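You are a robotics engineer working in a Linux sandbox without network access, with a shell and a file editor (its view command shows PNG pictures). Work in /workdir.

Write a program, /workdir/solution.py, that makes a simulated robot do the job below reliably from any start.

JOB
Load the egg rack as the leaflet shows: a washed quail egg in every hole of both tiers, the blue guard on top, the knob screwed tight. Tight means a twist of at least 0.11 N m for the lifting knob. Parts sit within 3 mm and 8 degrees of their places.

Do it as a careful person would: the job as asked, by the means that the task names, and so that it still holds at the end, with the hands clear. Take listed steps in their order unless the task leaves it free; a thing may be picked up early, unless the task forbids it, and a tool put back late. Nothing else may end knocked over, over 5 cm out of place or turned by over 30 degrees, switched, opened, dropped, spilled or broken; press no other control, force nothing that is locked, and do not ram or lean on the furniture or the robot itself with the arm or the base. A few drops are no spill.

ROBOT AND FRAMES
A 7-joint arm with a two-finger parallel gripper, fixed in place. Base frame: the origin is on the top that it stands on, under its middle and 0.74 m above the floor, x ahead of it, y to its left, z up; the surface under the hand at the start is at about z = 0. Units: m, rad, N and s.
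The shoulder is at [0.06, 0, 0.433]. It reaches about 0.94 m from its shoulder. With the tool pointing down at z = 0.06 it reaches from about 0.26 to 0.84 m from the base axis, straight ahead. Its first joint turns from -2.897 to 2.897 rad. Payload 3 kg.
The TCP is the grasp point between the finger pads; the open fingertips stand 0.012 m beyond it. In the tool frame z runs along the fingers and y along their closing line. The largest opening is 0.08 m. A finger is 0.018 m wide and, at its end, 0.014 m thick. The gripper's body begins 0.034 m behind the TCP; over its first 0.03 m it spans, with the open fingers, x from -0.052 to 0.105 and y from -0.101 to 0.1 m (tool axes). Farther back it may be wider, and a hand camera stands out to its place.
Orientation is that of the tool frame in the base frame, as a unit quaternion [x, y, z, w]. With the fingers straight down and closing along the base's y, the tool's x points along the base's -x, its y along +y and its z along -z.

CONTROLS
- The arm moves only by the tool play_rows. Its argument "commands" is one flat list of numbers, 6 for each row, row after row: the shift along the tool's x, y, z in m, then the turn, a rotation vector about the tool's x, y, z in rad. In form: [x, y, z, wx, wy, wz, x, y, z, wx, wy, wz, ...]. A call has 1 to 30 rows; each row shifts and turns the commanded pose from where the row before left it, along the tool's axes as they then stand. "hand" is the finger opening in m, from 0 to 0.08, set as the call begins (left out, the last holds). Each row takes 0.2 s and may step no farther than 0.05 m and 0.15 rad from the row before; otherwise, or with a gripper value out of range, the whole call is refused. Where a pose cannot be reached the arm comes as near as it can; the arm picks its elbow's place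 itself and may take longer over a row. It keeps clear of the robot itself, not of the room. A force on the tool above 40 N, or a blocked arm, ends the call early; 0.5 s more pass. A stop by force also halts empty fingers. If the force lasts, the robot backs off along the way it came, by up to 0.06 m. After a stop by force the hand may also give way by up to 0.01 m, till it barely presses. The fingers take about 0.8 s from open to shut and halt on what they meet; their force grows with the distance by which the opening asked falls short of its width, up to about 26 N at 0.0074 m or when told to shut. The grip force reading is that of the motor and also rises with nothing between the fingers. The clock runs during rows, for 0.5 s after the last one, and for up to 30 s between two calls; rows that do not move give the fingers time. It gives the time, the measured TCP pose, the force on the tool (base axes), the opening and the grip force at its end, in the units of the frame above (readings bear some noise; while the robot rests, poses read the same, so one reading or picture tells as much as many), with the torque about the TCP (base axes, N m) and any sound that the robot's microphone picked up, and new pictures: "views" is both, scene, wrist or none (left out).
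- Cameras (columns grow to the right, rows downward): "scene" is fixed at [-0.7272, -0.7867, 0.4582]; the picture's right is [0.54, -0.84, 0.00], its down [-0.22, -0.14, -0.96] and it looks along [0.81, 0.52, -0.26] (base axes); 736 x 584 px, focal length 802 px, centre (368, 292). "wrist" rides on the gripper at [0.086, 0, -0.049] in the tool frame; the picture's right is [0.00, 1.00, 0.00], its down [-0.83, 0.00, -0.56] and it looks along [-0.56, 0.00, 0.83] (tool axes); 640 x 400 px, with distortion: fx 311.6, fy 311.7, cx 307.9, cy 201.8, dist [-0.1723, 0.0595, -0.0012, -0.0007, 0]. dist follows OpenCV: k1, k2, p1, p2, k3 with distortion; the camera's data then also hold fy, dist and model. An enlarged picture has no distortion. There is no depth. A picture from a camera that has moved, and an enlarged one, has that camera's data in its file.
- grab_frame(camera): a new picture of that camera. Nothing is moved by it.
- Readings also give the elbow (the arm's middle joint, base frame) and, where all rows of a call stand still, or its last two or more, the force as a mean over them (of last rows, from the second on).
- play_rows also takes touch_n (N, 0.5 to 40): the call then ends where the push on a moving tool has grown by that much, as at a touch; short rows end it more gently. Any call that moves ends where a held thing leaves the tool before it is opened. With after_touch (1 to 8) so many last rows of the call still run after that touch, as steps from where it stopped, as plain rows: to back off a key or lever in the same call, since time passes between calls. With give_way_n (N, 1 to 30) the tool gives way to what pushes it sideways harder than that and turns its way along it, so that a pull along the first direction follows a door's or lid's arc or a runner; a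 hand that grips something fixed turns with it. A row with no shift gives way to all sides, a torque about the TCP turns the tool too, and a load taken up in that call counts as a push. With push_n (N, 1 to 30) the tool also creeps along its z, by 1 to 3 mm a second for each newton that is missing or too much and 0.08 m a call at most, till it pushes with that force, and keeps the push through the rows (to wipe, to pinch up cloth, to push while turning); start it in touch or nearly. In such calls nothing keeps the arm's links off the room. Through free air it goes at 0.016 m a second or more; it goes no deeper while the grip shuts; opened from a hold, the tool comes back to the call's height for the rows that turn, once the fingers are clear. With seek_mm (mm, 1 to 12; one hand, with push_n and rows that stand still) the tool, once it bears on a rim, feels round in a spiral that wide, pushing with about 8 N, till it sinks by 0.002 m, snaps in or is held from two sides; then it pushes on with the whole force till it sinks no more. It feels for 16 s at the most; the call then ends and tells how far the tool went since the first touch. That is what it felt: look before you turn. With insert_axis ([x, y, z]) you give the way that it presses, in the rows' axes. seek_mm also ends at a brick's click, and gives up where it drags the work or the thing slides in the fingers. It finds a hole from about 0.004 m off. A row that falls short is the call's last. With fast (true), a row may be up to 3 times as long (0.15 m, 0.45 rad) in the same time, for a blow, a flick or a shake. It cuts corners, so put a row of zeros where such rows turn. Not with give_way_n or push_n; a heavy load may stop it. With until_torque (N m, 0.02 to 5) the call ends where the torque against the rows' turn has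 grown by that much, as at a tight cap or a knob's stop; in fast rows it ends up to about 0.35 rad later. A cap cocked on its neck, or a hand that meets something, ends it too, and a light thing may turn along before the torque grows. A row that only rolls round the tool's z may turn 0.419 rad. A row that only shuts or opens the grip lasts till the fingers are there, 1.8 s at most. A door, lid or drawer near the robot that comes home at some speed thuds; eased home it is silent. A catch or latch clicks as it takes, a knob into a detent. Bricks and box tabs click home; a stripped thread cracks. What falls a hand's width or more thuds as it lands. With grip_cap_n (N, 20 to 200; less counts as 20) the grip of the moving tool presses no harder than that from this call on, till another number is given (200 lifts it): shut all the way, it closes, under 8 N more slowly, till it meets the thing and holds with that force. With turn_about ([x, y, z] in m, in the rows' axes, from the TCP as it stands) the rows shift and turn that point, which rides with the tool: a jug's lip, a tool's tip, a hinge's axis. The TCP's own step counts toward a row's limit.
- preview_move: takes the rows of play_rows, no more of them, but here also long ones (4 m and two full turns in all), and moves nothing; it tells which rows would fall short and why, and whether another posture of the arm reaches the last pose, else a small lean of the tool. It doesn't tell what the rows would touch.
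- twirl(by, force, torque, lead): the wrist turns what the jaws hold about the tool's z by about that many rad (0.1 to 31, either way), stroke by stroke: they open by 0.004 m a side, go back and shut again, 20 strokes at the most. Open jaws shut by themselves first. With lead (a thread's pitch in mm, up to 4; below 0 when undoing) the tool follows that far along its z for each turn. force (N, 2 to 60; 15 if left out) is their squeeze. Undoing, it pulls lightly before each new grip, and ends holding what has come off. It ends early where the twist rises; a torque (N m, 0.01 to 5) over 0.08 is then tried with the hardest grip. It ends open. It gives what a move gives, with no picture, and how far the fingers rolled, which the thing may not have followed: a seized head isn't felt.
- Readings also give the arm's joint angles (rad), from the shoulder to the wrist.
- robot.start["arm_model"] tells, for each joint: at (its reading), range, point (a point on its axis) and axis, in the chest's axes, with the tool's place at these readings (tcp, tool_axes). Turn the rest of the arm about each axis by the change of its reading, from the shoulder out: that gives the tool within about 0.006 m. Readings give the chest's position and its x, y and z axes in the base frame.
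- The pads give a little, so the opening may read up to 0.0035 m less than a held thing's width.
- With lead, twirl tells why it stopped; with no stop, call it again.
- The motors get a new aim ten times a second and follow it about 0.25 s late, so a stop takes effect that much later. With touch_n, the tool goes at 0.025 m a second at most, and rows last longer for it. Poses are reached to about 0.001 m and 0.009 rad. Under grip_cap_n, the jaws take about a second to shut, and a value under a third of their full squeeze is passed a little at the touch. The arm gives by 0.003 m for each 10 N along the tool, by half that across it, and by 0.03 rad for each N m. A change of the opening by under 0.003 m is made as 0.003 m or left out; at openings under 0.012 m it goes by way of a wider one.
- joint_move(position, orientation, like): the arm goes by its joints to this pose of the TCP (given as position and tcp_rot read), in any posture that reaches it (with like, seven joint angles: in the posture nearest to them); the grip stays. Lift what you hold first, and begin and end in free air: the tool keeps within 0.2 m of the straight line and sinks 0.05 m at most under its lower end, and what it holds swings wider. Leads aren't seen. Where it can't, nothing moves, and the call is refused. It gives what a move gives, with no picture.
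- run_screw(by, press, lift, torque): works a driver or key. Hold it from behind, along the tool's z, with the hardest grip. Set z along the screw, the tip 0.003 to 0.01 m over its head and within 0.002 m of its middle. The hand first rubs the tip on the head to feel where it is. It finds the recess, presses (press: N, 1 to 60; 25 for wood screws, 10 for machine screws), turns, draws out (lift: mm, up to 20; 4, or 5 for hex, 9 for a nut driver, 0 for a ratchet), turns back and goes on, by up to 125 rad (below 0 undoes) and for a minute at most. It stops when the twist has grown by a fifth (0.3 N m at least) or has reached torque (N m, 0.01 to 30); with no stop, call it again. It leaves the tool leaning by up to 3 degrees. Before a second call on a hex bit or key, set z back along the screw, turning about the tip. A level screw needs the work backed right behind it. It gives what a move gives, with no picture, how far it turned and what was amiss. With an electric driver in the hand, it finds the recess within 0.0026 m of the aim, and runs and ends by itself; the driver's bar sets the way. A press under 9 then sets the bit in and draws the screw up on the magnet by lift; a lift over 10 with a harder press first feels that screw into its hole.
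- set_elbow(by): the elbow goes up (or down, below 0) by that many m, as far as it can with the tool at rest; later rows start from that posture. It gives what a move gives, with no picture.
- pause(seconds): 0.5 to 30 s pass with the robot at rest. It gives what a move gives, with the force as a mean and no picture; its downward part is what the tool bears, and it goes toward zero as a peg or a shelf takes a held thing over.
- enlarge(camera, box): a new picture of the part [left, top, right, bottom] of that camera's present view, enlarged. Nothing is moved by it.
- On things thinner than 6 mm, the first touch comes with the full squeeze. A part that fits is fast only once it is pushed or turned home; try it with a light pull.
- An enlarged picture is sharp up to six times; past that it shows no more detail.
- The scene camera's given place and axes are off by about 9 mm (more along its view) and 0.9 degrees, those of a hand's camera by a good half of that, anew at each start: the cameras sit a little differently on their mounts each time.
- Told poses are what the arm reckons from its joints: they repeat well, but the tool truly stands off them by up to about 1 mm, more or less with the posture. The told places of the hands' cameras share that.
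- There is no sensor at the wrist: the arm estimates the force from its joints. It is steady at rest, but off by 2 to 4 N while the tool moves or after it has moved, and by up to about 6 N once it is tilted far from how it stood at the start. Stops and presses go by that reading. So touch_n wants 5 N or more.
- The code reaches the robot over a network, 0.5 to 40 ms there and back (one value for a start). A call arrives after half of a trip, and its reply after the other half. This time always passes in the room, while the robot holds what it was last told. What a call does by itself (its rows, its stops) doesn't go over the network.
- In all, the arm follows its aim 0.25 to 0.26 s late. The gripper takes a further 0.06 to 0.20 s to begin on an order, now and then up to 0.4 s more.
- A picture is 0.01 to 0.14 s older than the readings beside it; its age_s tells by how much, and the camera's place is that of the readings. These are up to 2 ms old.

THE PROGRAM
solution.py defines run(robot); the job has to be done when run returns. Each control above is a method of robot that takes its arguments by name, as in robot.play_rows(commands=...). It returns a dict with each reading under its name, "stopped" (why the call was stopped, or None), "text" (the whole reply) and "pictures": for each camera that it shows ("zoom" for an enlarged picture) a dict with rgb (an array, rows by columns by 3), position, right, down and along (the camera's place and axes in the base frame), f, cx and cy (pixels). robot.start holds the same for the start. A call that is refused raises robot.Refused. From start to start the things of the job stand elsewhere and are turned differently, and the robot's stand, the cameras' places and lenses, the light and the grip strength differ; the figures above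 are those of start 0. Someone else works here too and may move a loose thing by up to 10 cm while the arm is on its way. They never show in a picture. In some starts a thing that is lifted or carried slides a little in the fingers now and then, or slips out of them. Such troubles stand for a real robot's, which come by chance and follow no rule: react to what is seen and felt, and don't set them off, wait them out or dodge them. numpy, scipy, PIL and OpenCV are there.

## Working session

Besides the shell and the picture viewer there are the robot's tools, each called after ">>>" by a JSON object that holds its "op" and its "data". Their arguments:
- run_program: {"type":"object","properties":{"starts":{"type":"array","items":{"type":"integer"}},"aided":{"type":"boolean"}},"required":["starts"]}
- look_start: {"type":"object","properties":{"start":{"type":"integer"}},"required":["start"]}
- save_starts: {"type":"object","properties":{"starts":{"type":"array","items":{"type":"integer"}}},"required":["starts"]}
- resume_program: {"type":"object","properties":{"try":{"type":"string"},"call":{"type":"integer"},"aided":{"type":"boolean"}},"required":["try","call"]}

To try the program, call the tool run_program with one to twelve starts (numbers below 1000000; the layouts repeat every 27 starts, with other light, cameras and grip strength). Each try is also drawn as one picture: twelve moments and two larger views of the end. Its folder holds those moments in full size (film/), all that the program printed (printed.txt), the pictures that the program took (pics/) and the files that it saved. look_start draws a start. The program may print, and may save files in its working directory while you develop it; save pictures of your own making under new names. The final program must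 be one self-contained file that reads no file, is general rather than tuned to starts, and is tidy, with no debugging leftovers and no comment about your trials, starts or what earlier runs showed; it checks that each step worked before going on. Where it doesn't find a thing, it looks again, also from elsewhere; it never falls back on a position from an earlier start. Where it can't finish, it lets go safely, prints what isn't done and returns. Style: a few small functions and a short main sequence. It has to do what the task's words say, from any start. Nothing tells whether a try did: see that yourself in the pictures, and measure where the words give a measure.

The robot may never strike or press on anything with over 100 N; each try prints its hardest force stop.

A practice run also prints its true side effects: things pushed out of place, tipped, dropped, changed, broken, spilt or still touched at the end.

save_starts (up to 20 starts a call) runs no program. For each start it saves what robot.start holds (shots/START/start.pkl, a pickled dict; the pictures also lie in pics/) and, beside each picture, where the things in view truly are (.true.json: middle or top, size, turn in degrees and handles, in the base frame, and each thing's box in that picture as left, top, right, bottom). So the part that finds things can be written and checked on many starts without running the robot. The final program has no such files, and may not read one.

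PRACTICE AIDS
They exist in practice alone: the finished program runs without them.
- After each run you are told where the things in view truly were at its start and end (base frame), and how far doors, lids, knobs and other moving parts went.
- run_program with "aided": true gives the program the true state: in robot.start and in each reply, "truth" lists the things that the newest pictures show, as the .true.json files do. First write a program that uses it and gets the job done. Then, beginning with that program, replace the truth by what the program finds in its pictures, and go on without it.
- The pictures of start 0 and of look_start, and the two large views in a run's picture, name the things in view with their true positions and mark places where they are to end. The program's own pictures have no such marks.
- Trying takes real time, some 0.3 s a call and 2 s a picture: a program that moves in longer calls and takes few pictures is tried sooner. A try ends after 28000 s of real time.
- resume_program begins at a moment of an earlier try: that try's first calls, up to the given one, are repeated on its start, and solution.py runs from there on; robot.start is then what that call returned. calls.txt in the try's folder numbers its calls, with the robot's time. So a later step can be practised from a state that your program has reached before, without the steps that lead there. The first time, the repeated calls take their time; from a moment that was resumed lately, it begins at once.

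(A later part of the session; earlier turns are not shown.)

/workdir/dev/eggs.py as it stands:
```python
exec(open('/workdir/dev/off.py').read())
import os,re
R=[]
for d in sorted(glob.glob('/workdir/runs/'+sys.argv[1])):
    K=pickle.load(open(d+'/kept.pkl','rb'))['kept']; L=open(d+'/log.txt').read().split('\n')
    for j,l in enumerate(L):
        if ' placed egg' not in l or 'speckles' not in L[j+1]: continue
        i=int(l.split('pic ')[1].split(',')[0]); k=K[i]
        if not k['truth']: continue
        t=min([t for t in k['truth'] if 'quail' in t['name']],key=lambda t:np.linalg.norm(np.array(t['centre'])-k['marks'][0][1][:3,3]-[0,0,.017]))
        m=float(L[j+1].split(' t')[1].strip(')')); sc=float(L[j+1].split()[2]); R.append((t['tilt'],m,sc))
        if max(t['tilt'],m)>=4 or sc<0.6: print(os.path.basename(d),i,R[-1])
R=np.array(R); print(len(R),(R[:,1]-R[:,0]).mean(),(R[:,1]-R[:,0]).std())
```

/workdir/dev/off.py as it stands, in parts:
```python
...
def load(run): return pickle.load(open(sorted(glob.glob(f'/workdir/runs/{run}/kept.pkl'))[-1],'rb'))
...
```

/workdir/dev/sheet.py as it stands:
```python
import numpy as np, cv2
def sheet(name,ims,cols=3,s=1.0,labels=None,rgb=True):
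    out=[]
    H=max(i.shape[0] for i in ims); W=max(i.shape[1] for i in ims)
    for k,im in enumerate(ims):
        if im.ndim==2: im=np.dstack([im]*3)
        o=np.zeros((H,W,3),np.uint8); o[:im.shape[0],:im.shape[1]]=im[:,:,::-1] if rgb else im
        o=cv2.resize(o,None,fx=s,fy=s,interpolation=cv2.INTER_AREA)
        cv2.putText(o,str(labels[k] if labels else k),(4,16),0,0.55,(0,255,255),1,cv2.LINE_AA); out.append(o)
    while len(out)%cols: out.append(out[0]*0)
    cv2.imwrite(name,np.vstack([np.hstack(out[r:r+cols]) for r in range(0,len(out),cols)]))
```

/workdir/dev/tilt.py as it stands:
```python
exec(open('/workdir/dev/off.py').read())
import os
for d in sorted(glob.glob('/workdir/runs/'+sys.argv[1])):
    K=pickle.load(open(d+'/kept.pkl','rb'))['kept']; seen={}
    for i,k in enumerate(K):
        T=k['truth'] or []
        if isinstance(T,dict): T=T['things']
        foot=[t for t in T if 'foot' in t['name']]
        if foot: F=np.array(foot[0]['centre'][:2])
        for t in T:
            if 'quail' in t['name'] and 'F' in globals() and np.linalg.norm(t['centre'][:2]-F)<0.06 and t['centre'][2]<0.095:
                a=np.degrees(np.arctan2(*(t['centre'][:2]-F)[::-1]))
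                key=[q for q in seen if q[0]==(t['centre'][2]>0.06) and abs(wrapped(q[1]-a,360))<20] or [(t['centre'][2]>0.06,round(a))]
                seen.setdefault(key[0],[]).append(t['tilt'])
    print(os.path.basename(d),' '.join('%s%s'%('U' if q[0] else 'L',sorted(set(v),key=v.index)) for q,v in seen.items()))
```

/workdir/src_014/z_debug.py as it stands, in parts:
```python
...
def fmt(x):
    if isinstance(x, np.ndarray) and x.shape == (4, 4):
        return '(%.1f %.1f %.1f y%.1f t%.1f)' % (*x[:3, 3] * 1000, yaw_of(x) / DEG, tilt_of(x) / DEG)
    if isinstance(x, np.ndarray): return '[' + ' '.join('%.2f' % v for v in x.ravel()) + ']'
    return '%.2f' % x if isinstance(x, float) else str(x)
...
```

```bash
cd /workdir; cat src/e_cell.py
```

```text
# ---------------------------------------------------------------- knowing where things are

WORK_MIDDLE, WORK_SPAN = np.array([0.38, 0.05]), 0.62
YAWS = np.arange(36) * 10 * DEG
RAYS_PAST_DISC = np.array([(0, -0.45, 1), (0.6, -0.4, 1), (-0.6, -0.4, 1)])     # in the camera's axes


def find(shape, views, middle, span, cell=0.002, count=1, besides=(), yaws=None):
    taken = [(thing.pose[:2, 3], 0.07 if thing.shape.period else 0.02) for thing in besides]
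    poses = search(shape, views, middle, span, cell, count, yaws, taken)
    if len(poses) < count:
        raise Trouble("can't find the " + shape.name)
    return [Thing(shape, pose) for pose in poses]


class Bench:
    """The robot, with what it knows of the things round it."""

    def __init__(self, robot):
        self.robot, self.arm = robot, Arm(robot)
        picture = robot.start["pictures"]["wrist"]
        axes = Rotation.from_matrix(np.column_stack([picture[k] for k in ("right", "down", "along")]))
        self.mount = inv(self.arm.pose) @ frame(picture["position"], axes.as_rotvec())      # the camera on the tool
        self.lens = View(picture, self.arm.pose, self.arm.opening, self.mount)
        self.wanted = [GUARD, TIER, TIER, SPACER, KNOB] + [EGG] * 12
        self.loose, self.scenery = [], []
        self.rack, self.mounted = None, []      # the poses of mounted parts are in the rack's frame
        self.held = None                        # and that of a held part in the tool's
        self.taken_from, self.post_yaw = None, 0.0
        self.attempt = 0                        # later attempts at a step leave more of its way to chance

    def planner(self, opening=None, without=None):
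        things = [thing for thing in [self.rack, *self.loose, *self.scenery] if thing and thing is not without]
        return Planner(self.arm, things, opening or self.arm.opening, self.held and self.held.bulk(), 0.3 * self.attempt)

    def travel(self, posture):
        for joints in self.planner().route(posture):
            self.check(self.arm.swing(joints))

    def check(self, stopped):
        if stopped:
            raise Trouble("the arm was stopped: " + stopped)

    def picture(self, thing=None, margin=0.0, masked=True):
        """A view from where the hand is: the whole one, or enlarged round a thing."""
        self.arm.note(self.robot.pause(seconds=0.5))
        if thing is None:
            picture = self.robot.grab_frame(camera="wrist")["pictures"]["wrist"]
        else:
            camera = self.arm.pose @ self.mount
            points = apply(thing.pose, thing.shape.outline(apply(inv(thing.pose), camera[:3, 3]))[:, 0])
            pixels = self.lens.pixels(points[:, None] + polar(margin, YAWS[::4]), camera).reshape(-1, 2)
            size = np.array(self.lens.free.shape[::-1])
            low, high = np.clip(pixels.min(0) - 6, 0, size - size // 6), np.clip(pixels.max(0) + 6, 0, size)
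            box = np.r_[low, np.maximum(high, low + size // 6)].astype(int).tolist()
            picture = self.robot.enlarge(camera="wrist", box=box)["pictures"]["zoom"]
        view = View(picture, self.arm.pose, self.arm.opening, self.mount)
        if self.held and masked:
            bulk = self.held.bulk()
            view.hide(apply(self.arm.pose, bulk[:, None, :3] + (bulk[:, 3, None, None] + 0.002)
                            * np.vstack([np.eye(3), -np.eye(3)])).reshape(-1, 3))
        keep(view, picture, self) #DBG
        return view

    def face(self, point, distances, turns, ray=(0, 0, 1)):
        """Go where the camera has the point on a ray, with the tool turned in one of these ways."""
        rays = RAYS_PAST_DISC if self.held and self.held.shape.period else np.array([ray])
        spots = [apply(self.mount, distance * ray / np.linalg.norm(ray)) for distance in distances for ray in rays]
        tools = np.array([shifted(turn, point - apply(turn, spot)) for spot in spots for turn in turns])
        costs, postures = self.planner().rate(tools[:, None])
        costs += 0.1 * np.repeat(np.arange(len(spots)), len(turns))
        costs[tools[:, 2, 3] < (TRAVEL_HEIGHT if self.held else 0)] = np.inf
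        if np.isfinite(costs.min()):
            self.travel(postures[costs.argmin()])
        return np.isfinite(costs.min())

    def views_round(self, thing, height, stations):
        """Enlarged views of a thing, each from about one station: bearing, lean (degrees) and distance."""
        point = apply(thing.pose, height * UP)
        outward = np.arctan2(*(point[:2] - SHOULDER)[::-1])
        for bearing, lean, distance in stations:
            turns = [attitude(outward + (bearing + off) * DEG, (lean + more) * DEG)
                     for off in (-25, 0, 25) for more in (-8, 8)]
            if self.face(point, (distance, distance + 0.05, distance + 0.1), turns):
                yield self.picture(thing, 0.012)

    def fan(self):
        """Views of the whole top, from high above."""
        for azimuth in np.array([80, 40, 0, -40, -80]) * DEG * (1 if self.arm.pose[1, 3] > 0 else -1):
            goal = shifted(attitude(azimuth, 15 * DEG), polar(0.33, azimuth, 0.5) + np.r_[SHOULDER, 0])
            self.travel(self.arm.inverse(goal[None], np.array([[azimuth, 0, 0, 2.2, 0, 1.2, 0]]), 20)[0][0])
            yield self.picture()

    def overview(self, point, bearing=0):
        """A whole view from above a point."""
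        outward = np.arctan2(*(point[:2] - SHOULDER)[::-1]) + bearing * DEG
        turns = [attitude(outward + off * DEG, lean * DEG) for off in (-25, 0, 25) for lean in (8, 20)]
        self.face(np.r_[point[:2], 0.02], (0.44, 0.52), turns, (0, -0.18, 1))
        return self.picture()

    def get_bearings(self):
        """Find the rack, the tray and the leaflet, and check the camera's mount by views of one tier."""
        views = list(self.fan())
        guard, = find(GUARD, views, WORK_MIDDLE, WORK_SPAN, 0.003)
        tiers = find(TIER, views, guard.pose[:2, 3], 0.3, count=2, besides=[guard])
        self.rack, = find(rack_shape([]), views, guard.pose[:2, 3], 0.4, besides=[guard, *tiers], yaws=[0])
        between = (tiers[0].pose[:3, 3] + tiers[1].pose[:3, 3]) / 2
        tray, = find(TRAY, views, between, 0.16, 0.004, yaws=np.arange(0, np.pi, 2 * DEG))
        if apply(inv(tray.pose), between)[0] > 0:
            tray.pose = tray.pose @ frame(turn=np.pi * UP)
        leaflet, = find(LEAFLET, views, self.rack.pose[:3, 3] + 0.25 * tray.pose[:3, 0], 0.22, 0.005,
                        yaws=yaw_of(tray.pose) + np.arange(-24, 25, 2) * DEG)
        board, = find(BOARD, views, 1.8 * self.rack.pose[:3, 3] - 0.8 * tray.pose[:3, 3], 0.25, 0.004,
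                      yaws=yaw_of(tray.pose) + np.arange(-24, 25, 2) * DEG)
        wall = Thing(WALL, upright(leaflet.pose[:2, 3], 0.0, yaw_of(board.pose)))
        self.scenery, self.loose = [tray, board, leaflet, wall], [guard, *tiers]
        self.refit_scenery(views)
        tier = min(tiers, key=lambda thing: abs(np.linalg.norm(thing.pose[:2, 3] - SHOULDER) - 0.45))
        close = list(self.views_round(tier, 0.003, ((-90, 40, 0.17), (-40, 0, 0.25), (0, 40, 0.28),
                                                    (40, 0, 0.18), (90, 40, 0.19), (170, 5, 0.19))))
        self.mount = self.mount @ mount_error_from(tier, close)
        for view in views:
            view.camera = view.tool @ self.mount
        self.refit_scenery(views)
        self.spot_rack(views)

    def spot_rack(self, views):
        rack, discs = self.rack, [thing for thing in self.loose if thing.shape.period]
        rack.pose = find(rack.shape, views, rack.pose[:3, 3], 0.14, besides=discs, yaws=[yaw_of(rack.pose)])[0].pose

    def refit_scenery(self, views):
        for thing in self.scenery[:3]:
            thing.pose, match = fit(thing.shape, thing.pose, views, windows=(0.02, 0.012, 0.008, 0.005))
            log('scenery', thing.shape.name, thing.pose, match) #DBG
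            mark(views, thing) #DBG

    def take_stock(self):
        """Find all the parts that are still to go on."""
        tray, board = (thing.pose[:3, 3] for thing in self.scenery[:2])
        views = [self.overview(point) for point in (tray, self.rack.pose[:3, 3], board)]
        found = []
        for shape in dict.fromkeys(self.wanted):
            found += find(shape, views, *((board, 0.2) if shape is EGG else (tray, 0.2)),
                          count=self.wanted.count(shape), besides=[self.rack, *found])
        for thing in (thing for thing in found if thing.shape is not EGG):
            thing.pose = fit(thing.shape, thing.pose, views, windows=(0.007, 0.005, 0.004, 0.003))[0]
        self.loose = found
        for thing in found: #DBG
            log('stock', thing.shape.name, thing.pose) #DBG
            mark(views, thing) #DBG

    def measure_rack(self):
        """Find the rack, and measure its place and the turn of its hexagon from several sides."""
        rack = self.rack
        self.spot_rack([self.overview(rack.pose[:3, 3])])
        views = list(self.views_round(rack, 0.1, [(bearing, 0, 0.17) for bearing in (-70, 0, 70)]))
        if len(views) < 2:
            raise Trouble("can't get a view of the rack")
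        pose = fit(rack.shape, find(rack.shape, views, rack.pose[:3, 3], 0.02, 0.001,
                                    yaws=[yaw_of(rack.pose)])[0].pose, views)[0]
        pose = scan(rack.shape, [pose @ frame(turn=yaw * UP) for yaw in np.arange(-30, 30) * DEG], views, 0.0001)
        rack.pose, match = fit(rack.shape, pose, views, windows=(0.0007, 0.0005, 0.0003, 0.0003))
        log('post', rack.pose, match) #DBG
        mark(views, rack) #DBG
        if match < 0.4:
            raise Trouble("can't make out the rack's post")
        self.post_yaw = yaw_of(rack.pose)

    def sight(self, thing):
        """Measure a thing that stands in front of the camera. Gives how far it is from where it was thought."""
        view, shape = self.picture(thing, 0.025), thing.shape
        guesses = [thing.pose]
        for pose in search(shape, [view], thing.pose[:3, 3], 0.014, 0.001, 1,
                           [yaw_of(thing.pose)] if thing is self.rack else None):
            turn = wrapped(yaw_of(pose) - yaw_of(thing.pose), shape.period or 1e-9)
            guesses.append(nudged(thing.pose, np.r_[pose[:2, 3] - thing.pose[:2, 3], 0, turn * UP]))
        ways = LEVEL[:2] if thing is self.rack and not self.mounted else LEVEL
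        pose, match = best_of(fit(shape, scan(shape, round_about(guess, 0.006), [view], 0.0005), [view], ways)
                              for guess in guesses)
        log('sight', shape.name, pose, 'match', match, 'moved', apart(pose, thing.pose) * 1000) #DBG
        mark([view], Thing(shape, pose)) #DBG
        if match < 0.45:
            return np.inf
        if thing.skin:
            pose = follow_speckles(thing.skin, view, pose)
        elif shape is EGG:
            thing.skin = speckles(view, pose)
        distance, thing.pose = apart(pose, thing.pose), pose
        return distance

    def measure_held(self):
        """See how the part lies in the fingers: it may have slid along the pads, or swung round them."""
        shape, guess = self.held.shape, self.arm.pose @ self.held.pose
        view = self.picture(Thing(shape, guess), 0.012, masked=False)
        along, across = view.tool[:3, [0, 2]].T, view.tool[:3, 1]
        ways = np.vstack([np.c_[0.003 * along, 0 * along], np.r_[0, 0, 0, 0.02 * across]])
        ways = ANY_WAY if shape.period else ways[:2] if shape is EGG else ways
        pose, match = fit(shape, scan(shape, round_about(guess, 0.004, along), [view], 0.0003), [view], ways, FINE[2:])
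        if match < 0.85 and shape is not EGG:
            guesses = [shifted(view.tool @ frame(PAD, (0, swing, 0)) @ frame(-PAD) @ self.held.pose,
                               slide * UP + drift * np.cross(across, UP))
                       for swing in np.arange(-18, 19, 3) * DEG for slide in np.arange(-0.016, 0.004, 0.0015)
                       for drift in np.arange(-0.004, 0.005, 0.002)]
            pose, match = best_of([(pose, match), fit(shape, scan(shape, guesses, [view], 0.0005), [view], ways)])
        change = inv(view.tool) @ pose @ inv(self.held.pose) #DBG
        log('held', shape.name, 'shift', (pose[:3, 3] - guess[:3, 3]) * 1000, 'turn', Rotation.from_matrix(change[:3, :3]).as_rotvec() / DEG, 'match', match, 'width', self.arm.opening * 1000) #DBG
        mark([view], Thing(shape, pose)) #DBG
        if match < 0.4:
            raise Trouble("can't make out the " + shape.name + " in the hand")
        self.held.pose = inv(view.tool) @ pose

    def in_slot(self, slot):
        return next((part for part in self.mounted if np.linalg.norm(part.pose[:3, 3] - slot) < 0.01), None)

    def mount_part(self, part):
        self.wanted.remove(part.shape)
        if part.shape.period:
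            self.rack.pose = upright(self.rack.pose[:2, 3], 0.0, self.post_yaw)
        self.mounted.append(Thing(part.shape, inv(self.rack.pose) @ part.pose, part.skin))
        self.rack.shape = rack_shape(self.mounted)

    def unmount(self, part):
        self.wanted.append(part.shape)
        self.mounted.remove(part)
        self.rack.shape = rack_shape(self.mounted)

    def inspect(self, part):
        """The pose in which the camera finds a mounted part, from here or from elsewhere; None if it doesn't."""
        thing = Thing(part.shape, self.rack.pose @ part.pose)
        others = self.views_round(thing, 0.0, [(bearing, 15, 0.2) for bearing in (0, -90, 90)])
        for view in chain([self.picture(thing, 0.01)], others):
            pose, match = fit(thing.shape, scan(thing.shape, round_about(thing.pose, 0.003), [view], 0.0005), [view])
            log('placed', part.shape.name, (pose - thing.pose)[:3, 3] * 1000, match) #DBG
            mark([view], Thing(part.shape, pose)) #DBG
            if match > 0.45 and apart(pose, thing.pose) < 0.005:
                return follow_speckles(part.skin, view, pose) if part.skin else pose
```

```bash
cd /workdir; cat src/f_job.py src/z_debug.py
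```

```text
# ---------------------------------------------------------------- handling

KNOB_TORQUE = 0.19          # N m


def grasp_on(shape, turn, lean, offset=0.0):
    """The tool's pose for gripping a part, in the part's frame."""
    tool = attitude(turn, lean)
    pads = polar(offset, turn, shape.tips + 0.009 * (np.cos(lean) + abs(np.sin(lean))))
    return shifted(tool, pads - apply(tool, PAD))


def backed(tool, distance):
    return tool @ frame((0, 0, -distance))


def picking_way(shape, pose, grasp):
    """In along the fingers, up, and out from under the arm's plate."""
    away = np.r_[pose[:2, 3] - np.clip(pose[:2, 3], *STAND), 0]
    gap = np.linalg.norm(away) + 1e-9
    out = away / gap * max(0, np.linalg.norm(shape.bulk[:, :2], axis=1).max() + 0.03 - gap)
    return [backed(grasp, 0.08), backed(grasp, 0.02), grasp,
            shifted(grasp, 0.04 * UP), shifted(grasp, 0.04 * UP + out), shifted(grasp, 0.08 * UP + out)]


def placing_way(shape, place, grip):
    """Down from over the post, and back along the fingers."""
    seat = place @ inv(grip)
    above = shifted(seat, ((0.135 if shape is EGG else STUD_TOP + 0.025) - place[2, 3]) * UP)
    if shape is not EGG and tilt_of(seat) < 20 * DEG:       # the palm stops short of the stud
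        seat[2, 3] = max(seat[2, 3], STUD_TOP - 0.029)
    return [above, (above + seat) / 2, seat, backed(seat, 0.015), backed(seat, 0.045)] + [above] * (shape is EGG)


def places_for(bench, shape, slot):
    """The poses in which a part may go into a slot of the rack."""
    turns = bench.post_yaw + np.arange(6) * SIXTH if shape.period else YAWS
    return [frame(apply(bench.rack.pose, slot), turn * UP) for turn in turns]


def rate_placing(bench, shape, slot, grip, without=None):
    ways = [placing_way(shape, place, grip) for place in places_for(bench, shape, slot)]
    return bench.planner(shape.width + 0.006, without).rate(ways)


def choose_grasp(bench, parts, slot, leans):
    """The part, and the way to take it, that is clearest both where it lies and at the rack."""
    best, shape = (np.inf,), parts[0].shape
    turns = np.arange(12) * 30 * DEG if shape.period else YAWS[::2 if shape is EGG else 1]
    for lean, offset in product(np.array(leans) * DEG, [0] if shape is EGG else [0, 0.004, -0.004]):
        dislike = (2 * abs(lean - leans[0] * DEG) + 150 * abs(offset)) * (10 if shape is KNOB else 1)
        if dislike > best[0]:
            continue
        grasps = [grasp_on(shape, turn, lean, offset) for turn in turns]
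        placing = [rate_placing(bench, shape, slot, inv(grasp), parts[0])[0].min() + dislike + extra
                   for grasp, extra in zip(grasps[:2 if shape.period else 1], (0, 0.3))]
        for part in (part for part in parts if min(placing) < best[0]):
            ways = [picking_way(shape, part.pose, part.pose @ grasp) for grasp in grasps]
            costs, postures = bench.planner(shape.opening, without=part).rate(ways)
            costs += np.resize(placing, len(turns))
            k = costs.argmin()
            if costs[k] < best[0]:
                best = (costs[k], part, grasps[k], postures[k])
                more = (min(placing), part.pose, 'yaw', turns[k] / DEG, 'lean', lean / DEG, postures[k], 'offset', offset * 1000) #DBG
    log('grasp', shape.name, *([best[0], *more] if len(best) > 1 else ['none'])) #DBG
    if len(best) == 1:
        raise Lost("there is no clear way to take the " + shape.name)
    return best[1:]


def pick(bench, parts, slot, leans):
    arm, shape = bench.arm, parts[0].shape
    part, grasp, posture = choose_grasp(bench, parts, slot, leans)
    bench.travel(posture)
    if bench.sight(part) > 0.02:
        raise Lost("the " + shape.name + " is not where it was")
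    way = picking_way(shape, part.pose, part.pose @ grasp)
    if not arm.reaches(way):
        raise Trouble("the " + shape.name + " is out of reach")
    bench.check(arm.move(backed(way[2], 0.055), backed(way[2], 0.03), step=0.015, hand=shape.opening))
    if arm.move(way[2], step=0.005, touch_n=10):
        arm.move(way[1], way[0], step=0.015)
        raise Lost("something is in the way of the fingers")
    log('  at grasp', (arm.pose[:3, 3] - way[2][:3, 3]) * 1000, arm.force) #DBG
    grip = inv(arm.pose) @ part.pose
    grip[1, 3] -= apply(grip, shape.height / 2 * UP)[1]
    arm.grip(0.0, grip_cap_n=20 if shape is EGG else 200)
    log('  gripped', arm.opening * 1000, arm.force) #DBG
    if abs(arm.opening - shape.width + 0.001) > 0.003:
        arm.grip(max(shape.opening, arm.opening + 0.006))
        arm.move(way[1], way[0], step=0.015)
        raise Lost("the fingers missed the " + shape.name)
    bench.loose.remove(part)
    bench.held, bench.taken_from = Thing(shape, grip, part.skin), part.pose
    bench.check(arm.move(*way[3:], step=0.015))


def bring(bench, slot):
    """Carry the held part over its slot, and measure it and the rack there. Gives its place."""
    arm, shape = bench.arm, bench.held.shape
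    costs, postures = rate_placing(bench, shape, slot, bench.held.pose)
    k = costs.argmin()
    log('place', costs[k], postures[k]) #DBG
    if not np.isfinite(costs[k]):
        raise Trouble("there is no clear way to put the " + shape.name + " on")
    if shape is TIER:
        above = arm.forward(postures[k][None])[0][0]
        bench.face(apply(bench.rack.pose, 0.12 * UP), (0.17, 0.2, 0.24), [shifted(above, -above[:3, 3])])
    else:
        bench.travel(postures[k])
    if bench.sight(bench.rack) > 0.004:
        bench.measure_rack()
        raise Trouble("the rack is not where it was")
    if shape is TIER:
        bench.travel(postures[k])
    bench.measure_held()
    return places_for(bench, shape, slot)[k]


def lower(bench, place):
    """Set the held part down in its place, by touch."""
    arm, shape = bench.arm, bench.held.shape
    above, _, seat, *_ = placing_way(shape, place, bench.held.pose)
    bench.check(arm.move(above, step=0.01))
    near = shifted(place @ inv(bench.held.pose), (0.008 if shape is EGG else STUD_TOP + 0.008 - place[2, 3]) * UP)
    bench.check(arm.move(near, step=0.015))
    stopped = arm.move(shifted(seat, (0.004 if shape is KNOB else -0.0005) * UP), step=0.004, touch_n=8)
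    log('  lowered', (arm.pose[:3, 3] - seat[:3, 3]) * 1000, arm.force, bool(stopped)) #DBG
    if arm.pose[2, 3] > seat[2, 3] + (0.008 if shape is KNOB else 0.003):
        bench.picture() #DBG
        arm.move(shifted(arm.pose, (above[2, 3] - arm.pose[2, 3]) * UP), step=0.008)
        raise Trouble("the " + shape.name + " does not go down")


def screw(bench):
    """Turn the knob down its thread till it is tight."""
    arm, rolled = bench.arm, 0.0
    for _ in range(6):
        reply = arm.note(bench.robot.twirl(by=31, torque=KNOB_TORQUE, lead=1.0))
        rolled += reply["fingers rolled"]
        log('  twirl', arm.pose, rolled, reply['stopped']) #DBG
        if "torque asked for" in (reply["stopped"] or ""):
            break
    else:
        raise Trouble("the knob does not get tight")
    if rolled < 25:
        arm.note(bench.robot.twirl(by=-31, lead=-1.0))
        arm.move(shifted(arm.pose, 0.04 * UP), step=0.005)
        raise Trouble("the knob binds before it is down")


def let_go(bench, place):
    arm, part = bench.arm, bench.held
    way = placing_way(part.shape, place, part.pose)
    arm.grip(part.shape.opening)
    bench.held = None
    bench.mount_part(Thing(part.shape, place, part.skin))
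    bench.check(arm.move(backed(arm.pose, 0.015), step=0.005) or arm.move(*way[4:]))


def confirm(bench, part):
    """Check that a part sits in its place. An egg that doesn't counts as loose again."""
    pose = bench.inspect(part)
    if pose is None:
        if part.shape is EGG:
            bench.unmount(part)
        raise Lost("can't see the " + part.shape.name + " in its place")
    if part.shape is EGG and tilt_of(pose) > (4.5 + 0.6 * bench.attempt) * DEG:
        bench.unmount(part)
        bench.loose.append(Thing(EGG, pose, part.skin))
        raise Trouble("the egg stands askew")


def set_down(bench):
    """Stand an egg back where it came from, and another held part on a free spot of the tray."""
    arm, part, tray = bench.arm, bench.held, bench.scenery[0]
    spots = [bench.taken_from[:3, 3]]
    if part.shape is not EGG:
        radius = np.linalg.norm(part.shape.bulk[:, :2], axis=1).max()
        others = np.vstack([thing.bulk() for thing in [tray, *bench.loose]])
        grid = apply(tray.pose, [(x, y, TRAY_TOP) for x, y in product(np.arange(-0.08, 0.09, 0.02), repeat=2)])
        room = ball_gaps(grid[:, None], radius, others)
        handy = np.minimum(room, 0.04) - 0.1 * abs(np.linalg.norm(grid[:, :2] - SHOULDER, axis=1) - 0.4)
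        spots = [grid[k] for k in np.argsort(-handy) if room[k] > 0.005][:6] or spots
    places = [frame(spot, yaw * UP) for spot in spots for yaw in YAWS[::2]]
    ways = [picking_way(part.shape, place, place @ inv(part.pose))[::-1] for place in places]
    costs, postures = bench.planner(part.shape.opening).rate(ways)
    k = costs.argmin()
    if not np.isfinite(costs[k]):
        raise Trouble("there is no clear way to set the " + part.shape.name + " down")
    bench.travel(postures[k])
    bench.check(arm.move(*ways[k][1:3], step=0.015))
    arm.move(shifted(ways[k][3], -0.001 * UP), step=0.004, touch_n=8)
    arm.grip(part.shape.opening)
    bench.held = None
    bench.loose.append(Thing(part.shape, places[k], part.skin))
    log('set down', places[k]) #DBG
    bench.check(arm.move(*ways[k][4:], step=0.015))


def room_for_rack(bench):
    """A shift that takes the rack farther from the arm, without coming near the other things."""
    here = bench.rack.pose[:3, 3]
    others = [thing.bulk()[:, :3] for thing in [*bench.loose, bench.scenery[2]]]
    others += [apply(thing.pose, thing.shape.outline(None)[:, 0]) for thing in bench.scenery[:2]]
    shifts = np.vstack([np.zeros(3), *polar(np.array([[0.015], [0.025], [0.035]]), YAWS)])
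    room = cdist((here + shifts)[:, :2], np.vstack(others)[:, :2]).min(1)
    reach = np.linalg.norm((here + shifts)[:, :2] - SHOULDER, axis=1)
    merit = np.minimum(reach, 0.325) - 0.2 * np.linalg.norm(shifts, axis=1)
    return shifts[np.argmax(merit * (room >= min(0.08, room[0])))] * (reach[0] < 0.305)


def make_room(bench):
    """Stand the rack a little farther out, if it is too near for the arm to work over it."""
    bench.measure_rack()
    arm, rack, shift = bench.arm, bench.rack, room_for_rack(bench)
    if not shift.any():
        return
    goal = shifted(rack.pose, shift)
    grasps = [rack.pose @ grasp_on(rack.shape, turn * SIXTH, 45 * DEG) for turn in range(6)]
    ways = [[backed(grasp, 0.08), grasp, shifted(grasp, 0.005 * UP), shifted(grasp, 0.005 * UP + shift),
             shifted(grasp, shift), backed(shifted(grasp, shift), 0.05)] for grasp in grasps]
    costs, postures = bench.planner(0.035, without=rack).rate(ways)
    way = ways[costs.argmin()]
    log('room', rack.pose, shift * 1000, costs.min(), postures[costs.argmin()]) #DBG
    if not np.isfinite(costs.min()):
        raise Trouble("there is no clear way to take the rack")
    bench.travel(postures[costs.argmin()])
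    if bench.sight(rack) > 0.003:
        raise Trouble("the rack is not where it was")
    stopped = arm.move(backed(way[1], 0.03), step=0.015, hand=0.035) or arm.move(way[1], step=0.005, touch_n=10)
    if not stopped:
        arm.grip(0.0, grip_cap_n=200)
        log('  gripped', arm.opening * 1000, arm.force) #DBG
        if abs(arm.opening - rack.shape.width) < 0.003 and not arm.move(*way[2:4], step=0.005):
            arm.move(way[4], step=0.002)
            rack.pose = goal
        arm.grip(0.035)
    bench.check(arm.move(backed(arm.pose, 0.08), step=0.015))
    bench.measure_rack()
    if apart(rack.pose, goal) > 0.012:
        raise Trouble("the rack has not come along")


def put_on(bench, shape, slot, leans):
    if bench.held and bench.attempt == 3:
        set_down(bench)
    if not bench.held and not bench.in_slot(slot):
        parts = [part for part in bench.loose if part.shape is shape]
        place = frame(apply(bench.rack.pose, slot))
        pick(bench, [part for part in parts if apart(part.pose, place) < 0.01] or parts, slot, leans)
    if bench.held and shape is KNOB and (tilt_of(bench.held.pose) > 0.1 or abs(bench.held.pose[0, 3]) > 0.003):
        set_down(bench)
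        pick(bench, bench.loose[-1:], slot, (0,))
    if bench.held:
        place = bring(bench, slot)
        lower(bench, place)
        if shape is KNOB:
            screw(bench)
        let_go(bench, place)
    confirm(bench, bench.in_slot(slot))


def recover(bench, trouble):
    """Get clear of the work, and look again."""
    arm = bench.arm
    bench.picture() #DBG
    dropped = bench.held and abs(arm.opening - bench.held.shape.width) > 0.008
    if dropped:
        bench.held = None
    if not bench.held and (dropped or isinstance(trouble, Lost)):
        arm.grip(max(0.035, arm.opening))
        bench.take_stock()


def persist(bench, step, *arguments):
    last = None
    for bench.attempt in range(6):
        try:
            if last:
                recover(bench, last)
            return step(bench, *arguments)
        except Trouble as trouble:
            log('TROUBLE', str(trouble)) #DBG
            last = trouble
    raise last


def fill_tier(bench, level, leans):
    outward = np.arctan2(*(bench.rack.pose[:2, 3] - SHOULDER)[::-1])
    nearest = round((outward - yaw_of(bench.rack.pose)) / SIXTH) + 3
    for hole in nearest + np.array([0, 1, -1, 2, -2, 3]):
        persist(bench, put_on, EGG, polar(HOLE_CIRCLE, hole * SIXTH, level + EGG_IN_TIER), leans)


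def run(robot):
    bench = Bench(robot)
    bench.arm.move(shifted(bench.arm.pose, (0.42 - bench.arm.pose[2, 3]) * UP))
    bench.get_bearings()
    bench.take_stock()
    persist(bench, make_room)
    persist(bench, put_on, TIER, LOWER_SEAT * UP, (45, 0))
    fill_tier(bench, LOWER_SEAT, (10, 20, 30, 45))
    persist(bench, put_on, SPACER, SPACER_SEAT * UP, (45, 15, 0))
    persist(bench, put_on, TIER, UPPER_SEAT * UP, (45, 0))
    fill_tier(bench, UPPER_SEAT, (0, 10, 20, 30, 45))
    persist(bench, put_on, GUARD, GUARD_SEAT * UP, (0,))
    persist(bench, put_on, KNOB, KNOB_SEAT * UP, (0, 40))
    bench.overview(bench.rack.pose[:3, 3])






import pickle, time, traceback
KEPT, STATE, T0 = [], {}, time.time()
def fmt(x):
    if isinstance(x, np.ndarray) and x.shape == (4, 4):
        return '(%.1f %.1f %.1f y%.1f t%.1f)' % (*x[:3, 3] * 1000, yaw_of(x) / DEG, tilt_of(x) / DEG)
    if isinstance(x, np.ndarray): return '[' + ' '.join('%.2f' % v for v in x.ravel()) + ']'
    return '%.2f' % x if isinstance(x, float) else str(x)
LINES = []
def log(*a):
    LINES.append('%3d ' % STATE.get('calls', 0) + ' '.join(map(fmt, a)))
def keep(view, picture, bench):
    view.index = len(KEPT)
    KEPT.append(dict(picture=dict(picture, rgb=cv2.imencode('.png', picture['rgb'])[1]), tool=view.tool, opening=bench.arm.opening, mount=bench.mount,
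                     free=cv2.imencode('.png', view.free)[1], marks=[], call=STATE.get('calls', 0), mounted=[(t.shape.name, t.pose) for t in bench.mounted],
                     held=bench.held and (bench.held.shape.name, bench.held.pose.copy()), truth=STATE.get('truth')))
    STATE['bench'] = bench
def mark(views, thing):
    for v in views: KEPT[v.index]['marks'].append((thing.shape.name, thing.pose.copy()))
    LINES[-1] += ' pic ' + ','.join(str(v.index) for v in views)
class Spy:
    def __init__(s, robot): s.r, s.start, s.Refused = robot, robot.start, robot.Refused
    def __getattr__(s, name):
        def call(**k):
            STATE['calls'] = STATE.get('calls', 0) + 1
            try: reply = getattr(s.r, name)(**k)
            except s.r.Refused as e:
                log('REFUSED', name, str(e)); raise
            if reply.get('truth'): STATE['truth'] = reply['truth']
            extra = [l for l in reply['text'].split('\n') if l.split(':')[0] not in ('time', 'position', 'tcp_rot', 'wrist_force', 'ft_torque', 'grip_width', 'gripper_force', 'joint angles', 'elbow', 'chest position', 'chest axes', "joints allow a turn about the tool's z of", 'taken', 'every row is in reach', 'mean force') and name not in ('enlarge', 'pause') and not l.startswith('truth')]
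            if reply['stopped'] or extra: log('NOTE', name, str(extra or reply['stopped']).replace('the force on the tool changed by as much as was asked', 'touch').split('; the commanded')[0], np.array(reply.get('position', [0])) * 1000)
            if name == 'joint_move' and abs(np.array(reply['joint angles']) - k['like']).max() > 0.25: log('POSTURE', np.array(k['like']), np.array(reply['joint angles']))
            STATE['time'] = reply.get('time', STATE.get('time'))
            return reply
        return call
real_run = run
def run(robot):
    try: real_run(Spy(robot))
    except Exception:
        log(traceback.format_exc()); print(traceback.format_exc()[-120:])
    b = STATE.get('bench')
    open('log.txt', 'w').write('\n'.join(LINES) + '\n')
    pickle.dump(dict(kept=KEPT, start={k: v for k, v in robot.start.items()}), open('kept.pkl', 'wb'))
    print('mounted', b and len(b.mounted), 'real %.0f s, cpu %.0f s' % (time.time() - T0, time.process_time()))
```

```bash
cd /workdir; tail -90 runs/018_start22/log.txt | cut -c1-220; python3 dev/tilt.py '018*'; python3 dev/eggs.py '018*' | tail -30
```

```text
512   search rack 0.53 (375.9 77.3 0.0 y-5.2 t0.0)
512 sight rack (376.0 77.2 0.0 y-4.8 t0.0) match 0.81 moved 0.20 pic 90
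514 held egg shift [-0.47 0.08 0.03] turn [0.00 -0.00 0.00] match 0.71 width 25.30 pic 91
517   lowered [-0.46 0.50 -0.27] [-1.60 0.60 4.20] False
522 placed egg [-0.45 -0.06 0.00] 0.95 pic 92
522   speckles 0.91 (421.9 73.2 68.0 y-90.5 t1.5)
522 grasp guard 1.14 0.84 (390.6 -114.4 10.0 y30.0 t0.0) yaw 0.00 lean 0.00 [-0.33 0.36 0.00 2.80 0.00 -0.02 -0.86] offset 0
527   search guard 0.88 (391.6 -114.4 10.0 y30.0 t0.0)
527 sight guard (391.6 -114.6 10.0 y30.0 t0.0) match 0.99 moved 0.99 pic 93
530   at grasp [0.52 -0.02 -0.60] [-0.50 0.10 4.80]
531   gripped 19.80 [1.00 -0.10 2.00]
532 place 0.84 [0.24 0.03 -0.00 2.94 -0.00 0.17 -0.70]
537   search rack 0.23 (376.0 77.2 0.0 y-4.8 t0.0)
537 sight rack (375.9 77.2 0.0 y-4.6 t0.0) match 0.85 moved 0.11 pic 94
539 held guard shift [-0.04 -0.30 -0.44] turn [-0.08 0.56 0.11] match 0.96 width 19.80 pic 95
542   lowered [0.45 0.10 -0.05] [-1.00 -2.00 3.00] False
547 placed guard [0.22 -0.18 0.00] 0.78 pic 96
547 grasp knob 0.73 0.57 (433.2 -295.0 10.0 y0.0 t0.0) yaw 0.00 lean 0.00 [-0.67 0.47 0.00 2.43 0.00 0.24 -0.67] offset 0
552   search knob 0.71 (436.8 -294.4 10.0 y0.0 t0.0)
552 sight knob (433.4 -295.7 10.0 y0.0 t0.0) match 0.86 moved 0.77 pic 97
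555   at grasp [0.18 -0.88 0.40] [1.00 1.80 1.10]
556   gripped 32.60 [0.90 1.80 1.10]
557 place 0.59 [1.97 0.46 -1.45 2.85 1.15 0.52 1.54]
565   search rack 0.77 (375.9 77.2 0.0 y-5.6 t0.0)
565 sight rack (375.7 76.8 0.0 y-5.4 t0.0) match 0.80 moved 0.38 pic 98
567 held knob shift [-0.52 -0.90 -0.74] turn [-0.00 -0.11 0.00] match 0.93 width 32.60 pic 99
570 NOTE play_rows ["stopped in row 5: touch [376.20 77.20 158.70]
570   lowered [-0.02 -0.16 9.56] [-1.20 -1.90 2.90] True
573 TROUBLE the knob does not go down
575 place 0.60 [1.98 0.47 -1.45 2.85 1.15 0.53 1.54]
578   search rack 0.75 (375.7 76.8 0.0 y-5.4 t0.0)
578 sight rack (375.9 76.8 0.0 y-5.3 t0.0) match 0.84 moved 0.16 pic 102
580 held knob shift [0.09 0.16 0.08] turn [0.00 0.19 -0.00] match 0.84 width 32.60 pic 103
583 NOTE play_rows ["stopped in row 5: touch [376.40 77.00 159.50]
583   lowered [0.07 -0.25 10.44] [1.00 -0.90 2.00] True
586 TROUBLE the knob does not go down
588 place 0.70 [1.98 0.47 -1.45 2.85 1.15 0.53 1.54]
591   search rack 0.76 (375.9 77.8 0.0 y-5.3 t0.0)
591 sight rack (375.8 77.1 0.0 y-5.3 t0.0) match 0.77 moved 0.34 pic 106
593 held knob shift [-0.02 -0.03 0.01] turn [-0.00 -0.04 0.00] match 0.89 width 32.60 pic 107
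596 NOTE play_rows ["stopped in row 4: touch [376.10 77.50 158.60]
596   lowered [-0.13 -0.08 9.55] [1.80 -1.10 1.70] True
599 TROUBLE the knob does not go down
610 set down (400.8 -193.7 10.0 y0.0 t0.0)
611 grasp knob 0.96 0.68 (400.8 -193.7 10.0 y0.0 t0.0) yaw 30.00 lean 0.00 [-0.52 0.37 0.00 2.69 0.00 0.08 -1.04] offset 0
616   search knob 0.81 (400.4 -196.1 10.0 y0.0 t0.0)
616 sight knob (399.3 -194.6 10.0 y0.0 t0.0) match 0.90 moved 1.71 pic 110
619   at grasp [-0.24 -0.62 0.30] [-0.40 -0.60 3.80]
620   gripped 32.60 [0.00 -0.80 4.10]
621 place 0.70 [0.25 -0.02 -0.01 2.95 -0.01 0.22 -3.24]
625   search rack 0.73 (375.8 77.1 0.0 y-5.3 t0.0)
625 sight rack (375.6 77.0 0.0 y-5.5 t0.0) match 0.86 moved 0.17 pic 111
627 held knob shift [-0.57 -0.20 -0.42] turn [0.00 -0.73 0.00] match 0.67 width 32.60 pic 112
630 NOTE play_rows ["stopped in row 4: touch [376.30 77.20 159.20]
630   lowered [-0.06 -0.11 10.47] [-1.10 2.00 1.10] True
633 TROUBLE the knob does not go down
635 place 0.69 [0.24 -0.02 -0.00 2.95 -0.04 0.22 -1.30]
638   search rack 0.73 (375.6 77.0 0.0 y-5.5 t0.0)
638 sight rack (375.9 77.5 0.0 y-5.5 t0.0) match 0.87 moved 0.53 pic 115
640 held knob shift [0.00 -0.59 0.29] turn [-0.16 0.28 0.00] match 0.76 width 32.60 pic 116
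643 NOTE play_rows ["stopped in row 4: touch [375.70 77.60 153.60]
643   lowered [-0.22 0.43 5.16] [-2.20 0.80 3.50] True
644 NOTE twirl ['fingers rolled: 19.722', 'strokes: 7'] [369.80 76.70 153.50]
644   twirl (369.8 76.7 153.5 y39.2 t0.4) 19.72 None
645 NOTE twirl ['fingers rolled: 15.533', 'strokes: 6'] [368.10 72.10 151.70]
645   twirl (368.1 72.1 151.7 y48.2 t0.8) 35.26 None
646 NOTE twirl ['fingers rolled: 2.723', 'strokes: 3', 'stopped: the twist at the wrist rose to the torque asked for'] [367.00 72.00 151.30]
646   twirl (367.0 72.0 151.3 y85.1 t0.9) 37.98 the twist at the wrist rose to the torque asked for
649 NOTE play_rows ['out of reach, approached as far as the arm can: row 11 (row 11: joint 7 at its end (1 is at the shoulder); short by 0.001 m and 0.122 rad)'] [372.30 74.30 177.80]
651 placed knob [-3.69 -1.84 0.00] 0.54 pic 117
651 Traceback (most recent call last):
  File "solution.py", line 1350, in run
    try: real_run(Spy(robot))
         ~~~~~~~~^^^^^^^^^^^^
  File "solution.py", line 1307, in run
    bench.overview(bench.rack.pose[:3, 3])
    ~~~~~~~~~~~~~~^^^^^^^^^^^^^^^^^^^^^^^^
  File "solution.py", line 860, in overview
    self.face(np.r_[point[:2], 0.02], (0.44, 0.52), turns, (0, -0.18, 1))
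    ~~~~~~~~~^^^^^^^^^^^^^^^^^^^^^^^^^^^^^^^^^^^^^^^^^^^^^^^^^^^^^^^^^^^^
  File "solution.py", line 836, in face
    self.travel(postures[costs.argmin()])
    ~~~~~~~~~~~^^^^^^^^^^^^^^^^^^^^^^^^^^
  File "solution.py", line 799, in travel
    for joints in self.planner().route(posture):
                  ~~~~~~~~~~~~~~~~~~~~^^^^^^^^^
  File "solution.py", line 761, in route
    raise Trouble("there is no clear way for the arm")
<run_path>.Trouble: there is no clear way for the arm

018_start10 L[1] L[2] L[2] L[3, 2] L[1, 4] L[3] U[0, 1] U[1] U[1, 2] U[0, 1] U[1, 2] U[0, 1]
018_start12 L[2, 3, 4] L[0, 1] L[1] L[1, 0] L[1] L[1, 2, 3] U[6, 4] U[3] U[2] U[2, 1] U[1] U[1]
018_start13 L[1] L[1, 2] L[2, 1] L[2] L[2] L[1] U[2] U[1] U[3] U[3, 5] U[4, 3] U[3, 4]
018_start15 L[2] L[5, 4, 2] L[0, 1] L[1, 2] L[0, 1, 2] L[3] U[2] U[5] U[0] U[2, 3] U[3] U[1]
018_start16 L[1] L[8, 2, 3] L[1, 2, 3] L[2, 3] L[1, 2] L[2, 4] U[4, 5] U[4] U[1, 0] U[0] U[1] U[1, 3]
018_start20 L[0, 1] L[0, 1, 2] L[1] L[1, 2] L[1, 2, 3] L[2] U[2] U[0, 1] U[1, 2] U[1, 3] U[1] U[2] U[4] U[3]
018_start22 L[1, 4] L[3, 4] L[1, 2] L[2, 3, 4] L[2, 1, 3] L[3, 1] U[4, 2, 7] U[5, 1] U[2] U[1] U[1, 2] U[3, 1, 2]
018_start23 L[1] L[3] L[1, 2] L[2, 1] L[2, 1, 0] L[1, 3] U[1, 3] U[2, 3, 5] U[6, 2, 3, 4] U[1, 4] U[2] U[3]
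018_start12 57 (6, 7.4, 0.54)
018_start12 62 (4, 5.6, 0.53)
018_start12 67 (4, 5.5, 0.53)
018_start12 75 (2, 2.5, 0.59)
018_start13 73 (4, 3.1, 0.53)
018_start13 77 (3, 2.8, 0.53)
018_start15 39 (5, 2.1, 0.78)
018_start15 71 (5, 4.5, 0.81)
018_start15 75 (0, 4.4, 0.69)
018_start16 33 (8, 8.5, 0.87)
018_start16 66 (4, 4.5, 0.9)
018_start16 70 (4, 4.5, 0.84)
018_start20 74 (1, 1.5, 0.48)
018_start22 62 (4, 6.5, 0.85)
018_start22 71 (5, 4.1, 0.95)
018_start22 87 (3, 5.0, 0.82)
018_start23 30 (1, 2.1, 0.55)
018_start23 70 (6, 5.3, 0.57)
102 0.3784313725490196 1.0256157835594923
```

```bash
cd /workdir; cat dev/pics.py dev/hand.py dev/off.py dev/tilt.py| head -150; ls runs/018_start22; python3 dev/pics.py 018_start22 98,99,100,111,112,113,115,116,117 3 0.6
```

```text
exec(open('/workdir/dev/off.py').read())
# pics.py run i,j,k [cols] [scale]
K=load(sys.argv[1])['kept']; idx=[int(i) for i in sys.argv[2].split(',')]
sheet('/workdir/v/a.png',[overlay(view_of(K[i]),[(shape_of(K[i],n),p) for n,p in K[i]['marks']]) for i in idx],int(sys.argv[3]) if len(sys.argv)>3 else 3,float(sys.argv[4]) if len(sys.argv)>4 else 1,idx)
exec(open('/workdir/dev/off.py').read())
# hand.py run i,j,k [cols] [half size mm]: in-hand pictures, laid on one plane through the pads
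K=load(sys.argv[1])['kept']; ims=[]; idx=[int(i) for i in sys.argv[2].split(',')]
H=float(sys.argv[4])/1e3 if len(sys.argv)>4 else 0.024
for i in idx:
    k=K[i]; v=view_of(k); T=k['tool']
    t=np.linspace(-H,H,300); a,b=np.meshgrid(t,t); up=np.array([0.517,0,0.856])
    P=np.array([0,0,0.005])+a[...,None]*[0,1,0]-b[...,None]*up
    im=v.sample(v.rgb,v.pixels(apply(T,P))).clip(0,255).astype(np.uint8); im=(255*(im/255)**0.7).astype(np.uint8)
    im[150,::3]=(0,255,255); im[::3,150]=(0,255,255)
    for n,p in k['marks']:
        if k['held'] and n==k['held'][0]:
            Q=apply(inv(T)@p,v.strokes(SH[n],p)[0]); c=apply(inv(T),v.camera[:3,3]); nrm=np.cross(up,[0,1,0]); o=np.array([0,0,0.005])
            Q=c+(Q-c)*(((o-c)@nrm)/((Q-c)@nrm))[:,None]-o
            for x,y in zip(Q[:,1],-Q@up): cv2.circle(im,(int((x+H)/2/H*299*16),int((y+H)/2/H*299*16)),14,(255,0,0),-1,cv2.LINE_AA,4)
    ims.append(im)
sheet('/workdir/v/a.png',ims,int(sys.argv[3]),1,idx)
import sys,pickle,time,json,glob; sys.path.insert(0,'/workdir/dev')
from sheet import sheet
for f in sorted(glob.glob('/workdir/src/[a-z]_*.py')): exec(compile(open(f).read(),f,'exec'))
np.set_printoptions(precision=2,suppress=True,linewidth=160)
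def log(*a): print(' '.join(map(fmt,a)))
def mark(*a): pass
SH={s.name:s for s in (TIER,GUARD,SPACER,KNOB,EGG,TRAY,BOARD,LEAFLET)}
def tool(p,q): return frame(p,Rotation.from_quat(q).as_rotvec())
def overlay(view,things,s=1,mask=False):
    im=cv2.resize(np.clip(view.rgb,0,255).astype(np.uint8),None,fx=s,fy=s,interpolation=cv2.INTER_CUBIC)
    if mask: im[cv2.resize(view.free,None,fx=s,fy=s)==0,1]=160
    for sh,pose in things:
        for u in view.strokes(sh,pose)[1]: cv2.circle(im,tuple((((u+.5)*s-.5)*16).astype(int)),14,(0,255,0) if sh.name in('spacer',) else (255,0,0),-1,cv2.LINE_AA,4)
    return im
def load(run): return pickle.load(open(sorted(glob.glob(f'/workdir/runs/{run}/kept.pkl'))[-1],'rb'))
def view_of(k,err=None):
    v=View(dict(k['picture'],rgb=cv2.imdecode(k['picture']['rgb'],-1)),k['tool'],k['opening'],k['mount'] if err is None else err)
    v.free=cv2.imdecode(k['free'],-1); return v
def shape_of(k,name): return rack_shape([Thing(SH[n],p) for n,p in k['mounted']]) if name=='rack' else SH[name]
class Fake:
    def __init__(s,start): s.start=start
exec(open('/workdir/dev/off.py').read())
import os
for d in sorted(glob.glob('/workdir/runs/'+sys.argv[1])):
    K=pickle.load(open(d+'/kept.pkl','rb'))['kept']; seen={}
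    for i,k in enumerate(K):
        T=k['truth'] or []
        if isinstance(T,dict): T=T['things']
        foot=[t for t in T if 'foot' in t['name']]
        if foot: F=np.array(foot[0]['centre'][:2])
        for t in T:
            if 'quail' in t['name'] and 'F' in globals() and np.linalg.norm(t['centre'][:2]-F)<0.06 and t['centre'][2]<0.095:
                a=np.degrees(np.arctan2(*(t['centre'][:2]-F)[::-1]))
                key=[q for q in seen if q[0]==(t['centre'][2]>0.06) and abs(wrapped(q[1]-a,360))<20] or [(t['centre'][2]>0.06,round(a))]
                seen.setdefault(key[0],[]).append(t['tilt'])
    print(os.path.basename(d),' '.join('%s%s'%('U' if q[0] else 'L',sorted(set(v),key=v.index)) for q,v in seen.items()))
calls.txt
film
film.png
kept.pkl
log.txt
pics
printed.txt
solution.py
```

View /workdir/v/a.png

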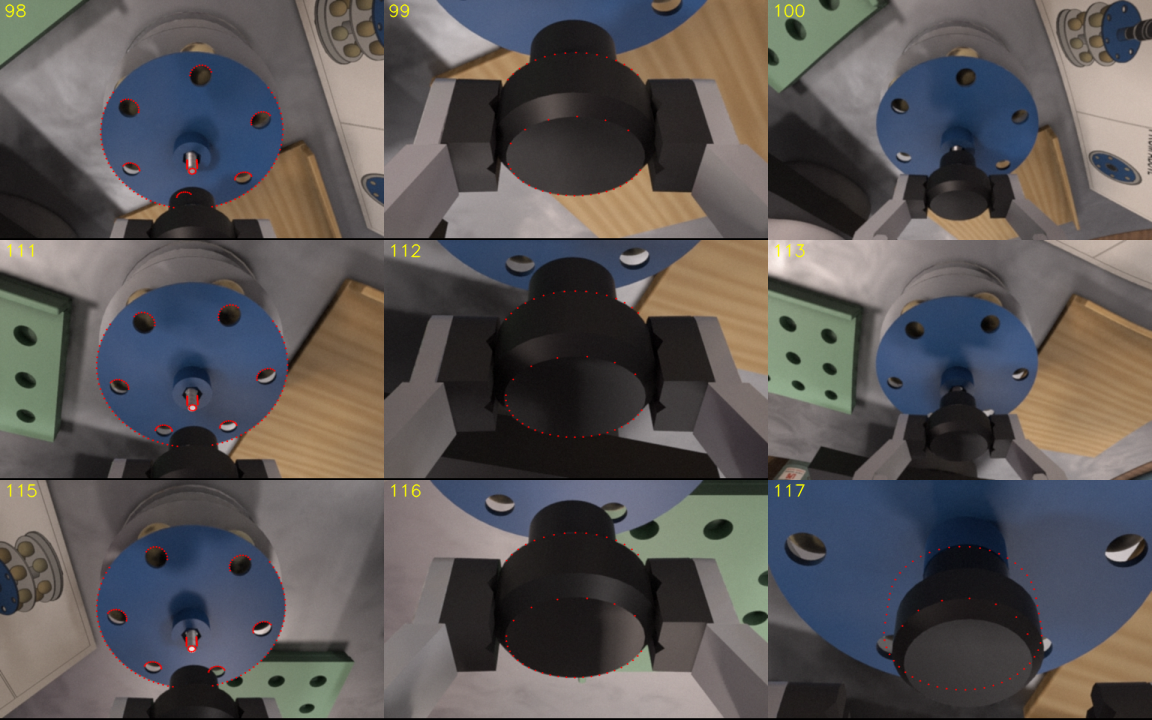

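```bash
cd /workdir; cat runs/018_start22/printed.txt | cut -c1-3000; python3 - <<'E'
exec(open('/workdir/dev/off.py').read())
K=load('018_start22')['kept']
for i in (93,94,96,97,98,99,100,102,111,112,115,116,117):
    T=K[i]['truth']
    if isinstance(T,dict): T=T['things']
    print(i,K[i]['call'],[(t['name'],np.round(np.array(t['centre'])*1000,1).tolist(),t.get('tilt'),t.get('yaw',t.get('turn'))) for t in T if 'foot' in t['name'] or 'knob' in t['name'] or 'guard' in t['name']], [(n,fmt(p)) for n,p in K[i]['marks']])
E
```

```text
, in route
    raise Trouble("there is no clear way for the arm")
<run_path>.Trouble: there is no clear way for the arm

mounted 17 real 526 s, cpu 66 s
93 527 [('egg rack foot', [376.0, 77.0, 67.0], 0, -65.0)] [('guard', '(391.6 -114.6 10.0 y30.0 t0.0)')]
94 537 [('egg rack foot', [376.0, 77.0, 67.0], 0, -65.0)] [('rack', '(375.9 77.2 0.0 y-4.6 t0.0)')]
96 547 [('egg rack foot', [376.0, 77.0, 67.0], 0, -65.0)] [('guard', '(376.1 77.0 106.0 y54.6 t0.0)')]
97 552 [('egg rack foot', [376.0, 77.0, 67.0], 0, -65.0)] [('knob', '(433.4 -295.7 10.0 y0.0 t0.0)')]
98 565 [('egg rack foot', [376.0, 77.0, 67.0], 0, -65.0)] [('rack', '(375.7 76.8 0.0 y-5.4 t0.0)')]
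99 567 [('egg rack foot', [376.0, 77.0, 67.0], 0, -65.0)] [('knob', '(374.9 76.5 158.0 y-119.9 t0.4)')]
100 572 [('egg rack foot', [376.0, 77.0, 67.0], 0, -65.0)] []
102 578 [('egg rack foot', [376.0, 77.0, 67.0], 0, -65.0)] [('rack', '(375.9 76.8 0.0 y-5.3 t0.0)')]
111 625 [('egg rack foot', [376.0, 77.0, 67.0], 0, -65.0)] [('rack', '(375.6 77.0 0.0 y-5.5 t0.0)')]
112 627 [('egg rack foot', [376.0, 77.0, 67.0], 0, -65.0)] [('knob', '(374.6 76.8 158.9 y169.8 t0.8)')]
115 638 [('egg rack foot', [376.0, 77.0, 67.0], 0, -65.0)] [('rack', '(375.9 77.5 0.0 y-5.5 t0.0)')]
116 640 [('egg rack foot', [376.0, 77.0, 67.0], 0, -65.0)] [('knob', '(375.5 76.9 158.9 y60.3 t0.3)')]
117 651 [('egg rack foot', [367.0, 72.0, 67.0], 0, -128.0)] [('knob', '(372.2 75.6 122.0 y60.0 t0.0)')]
```

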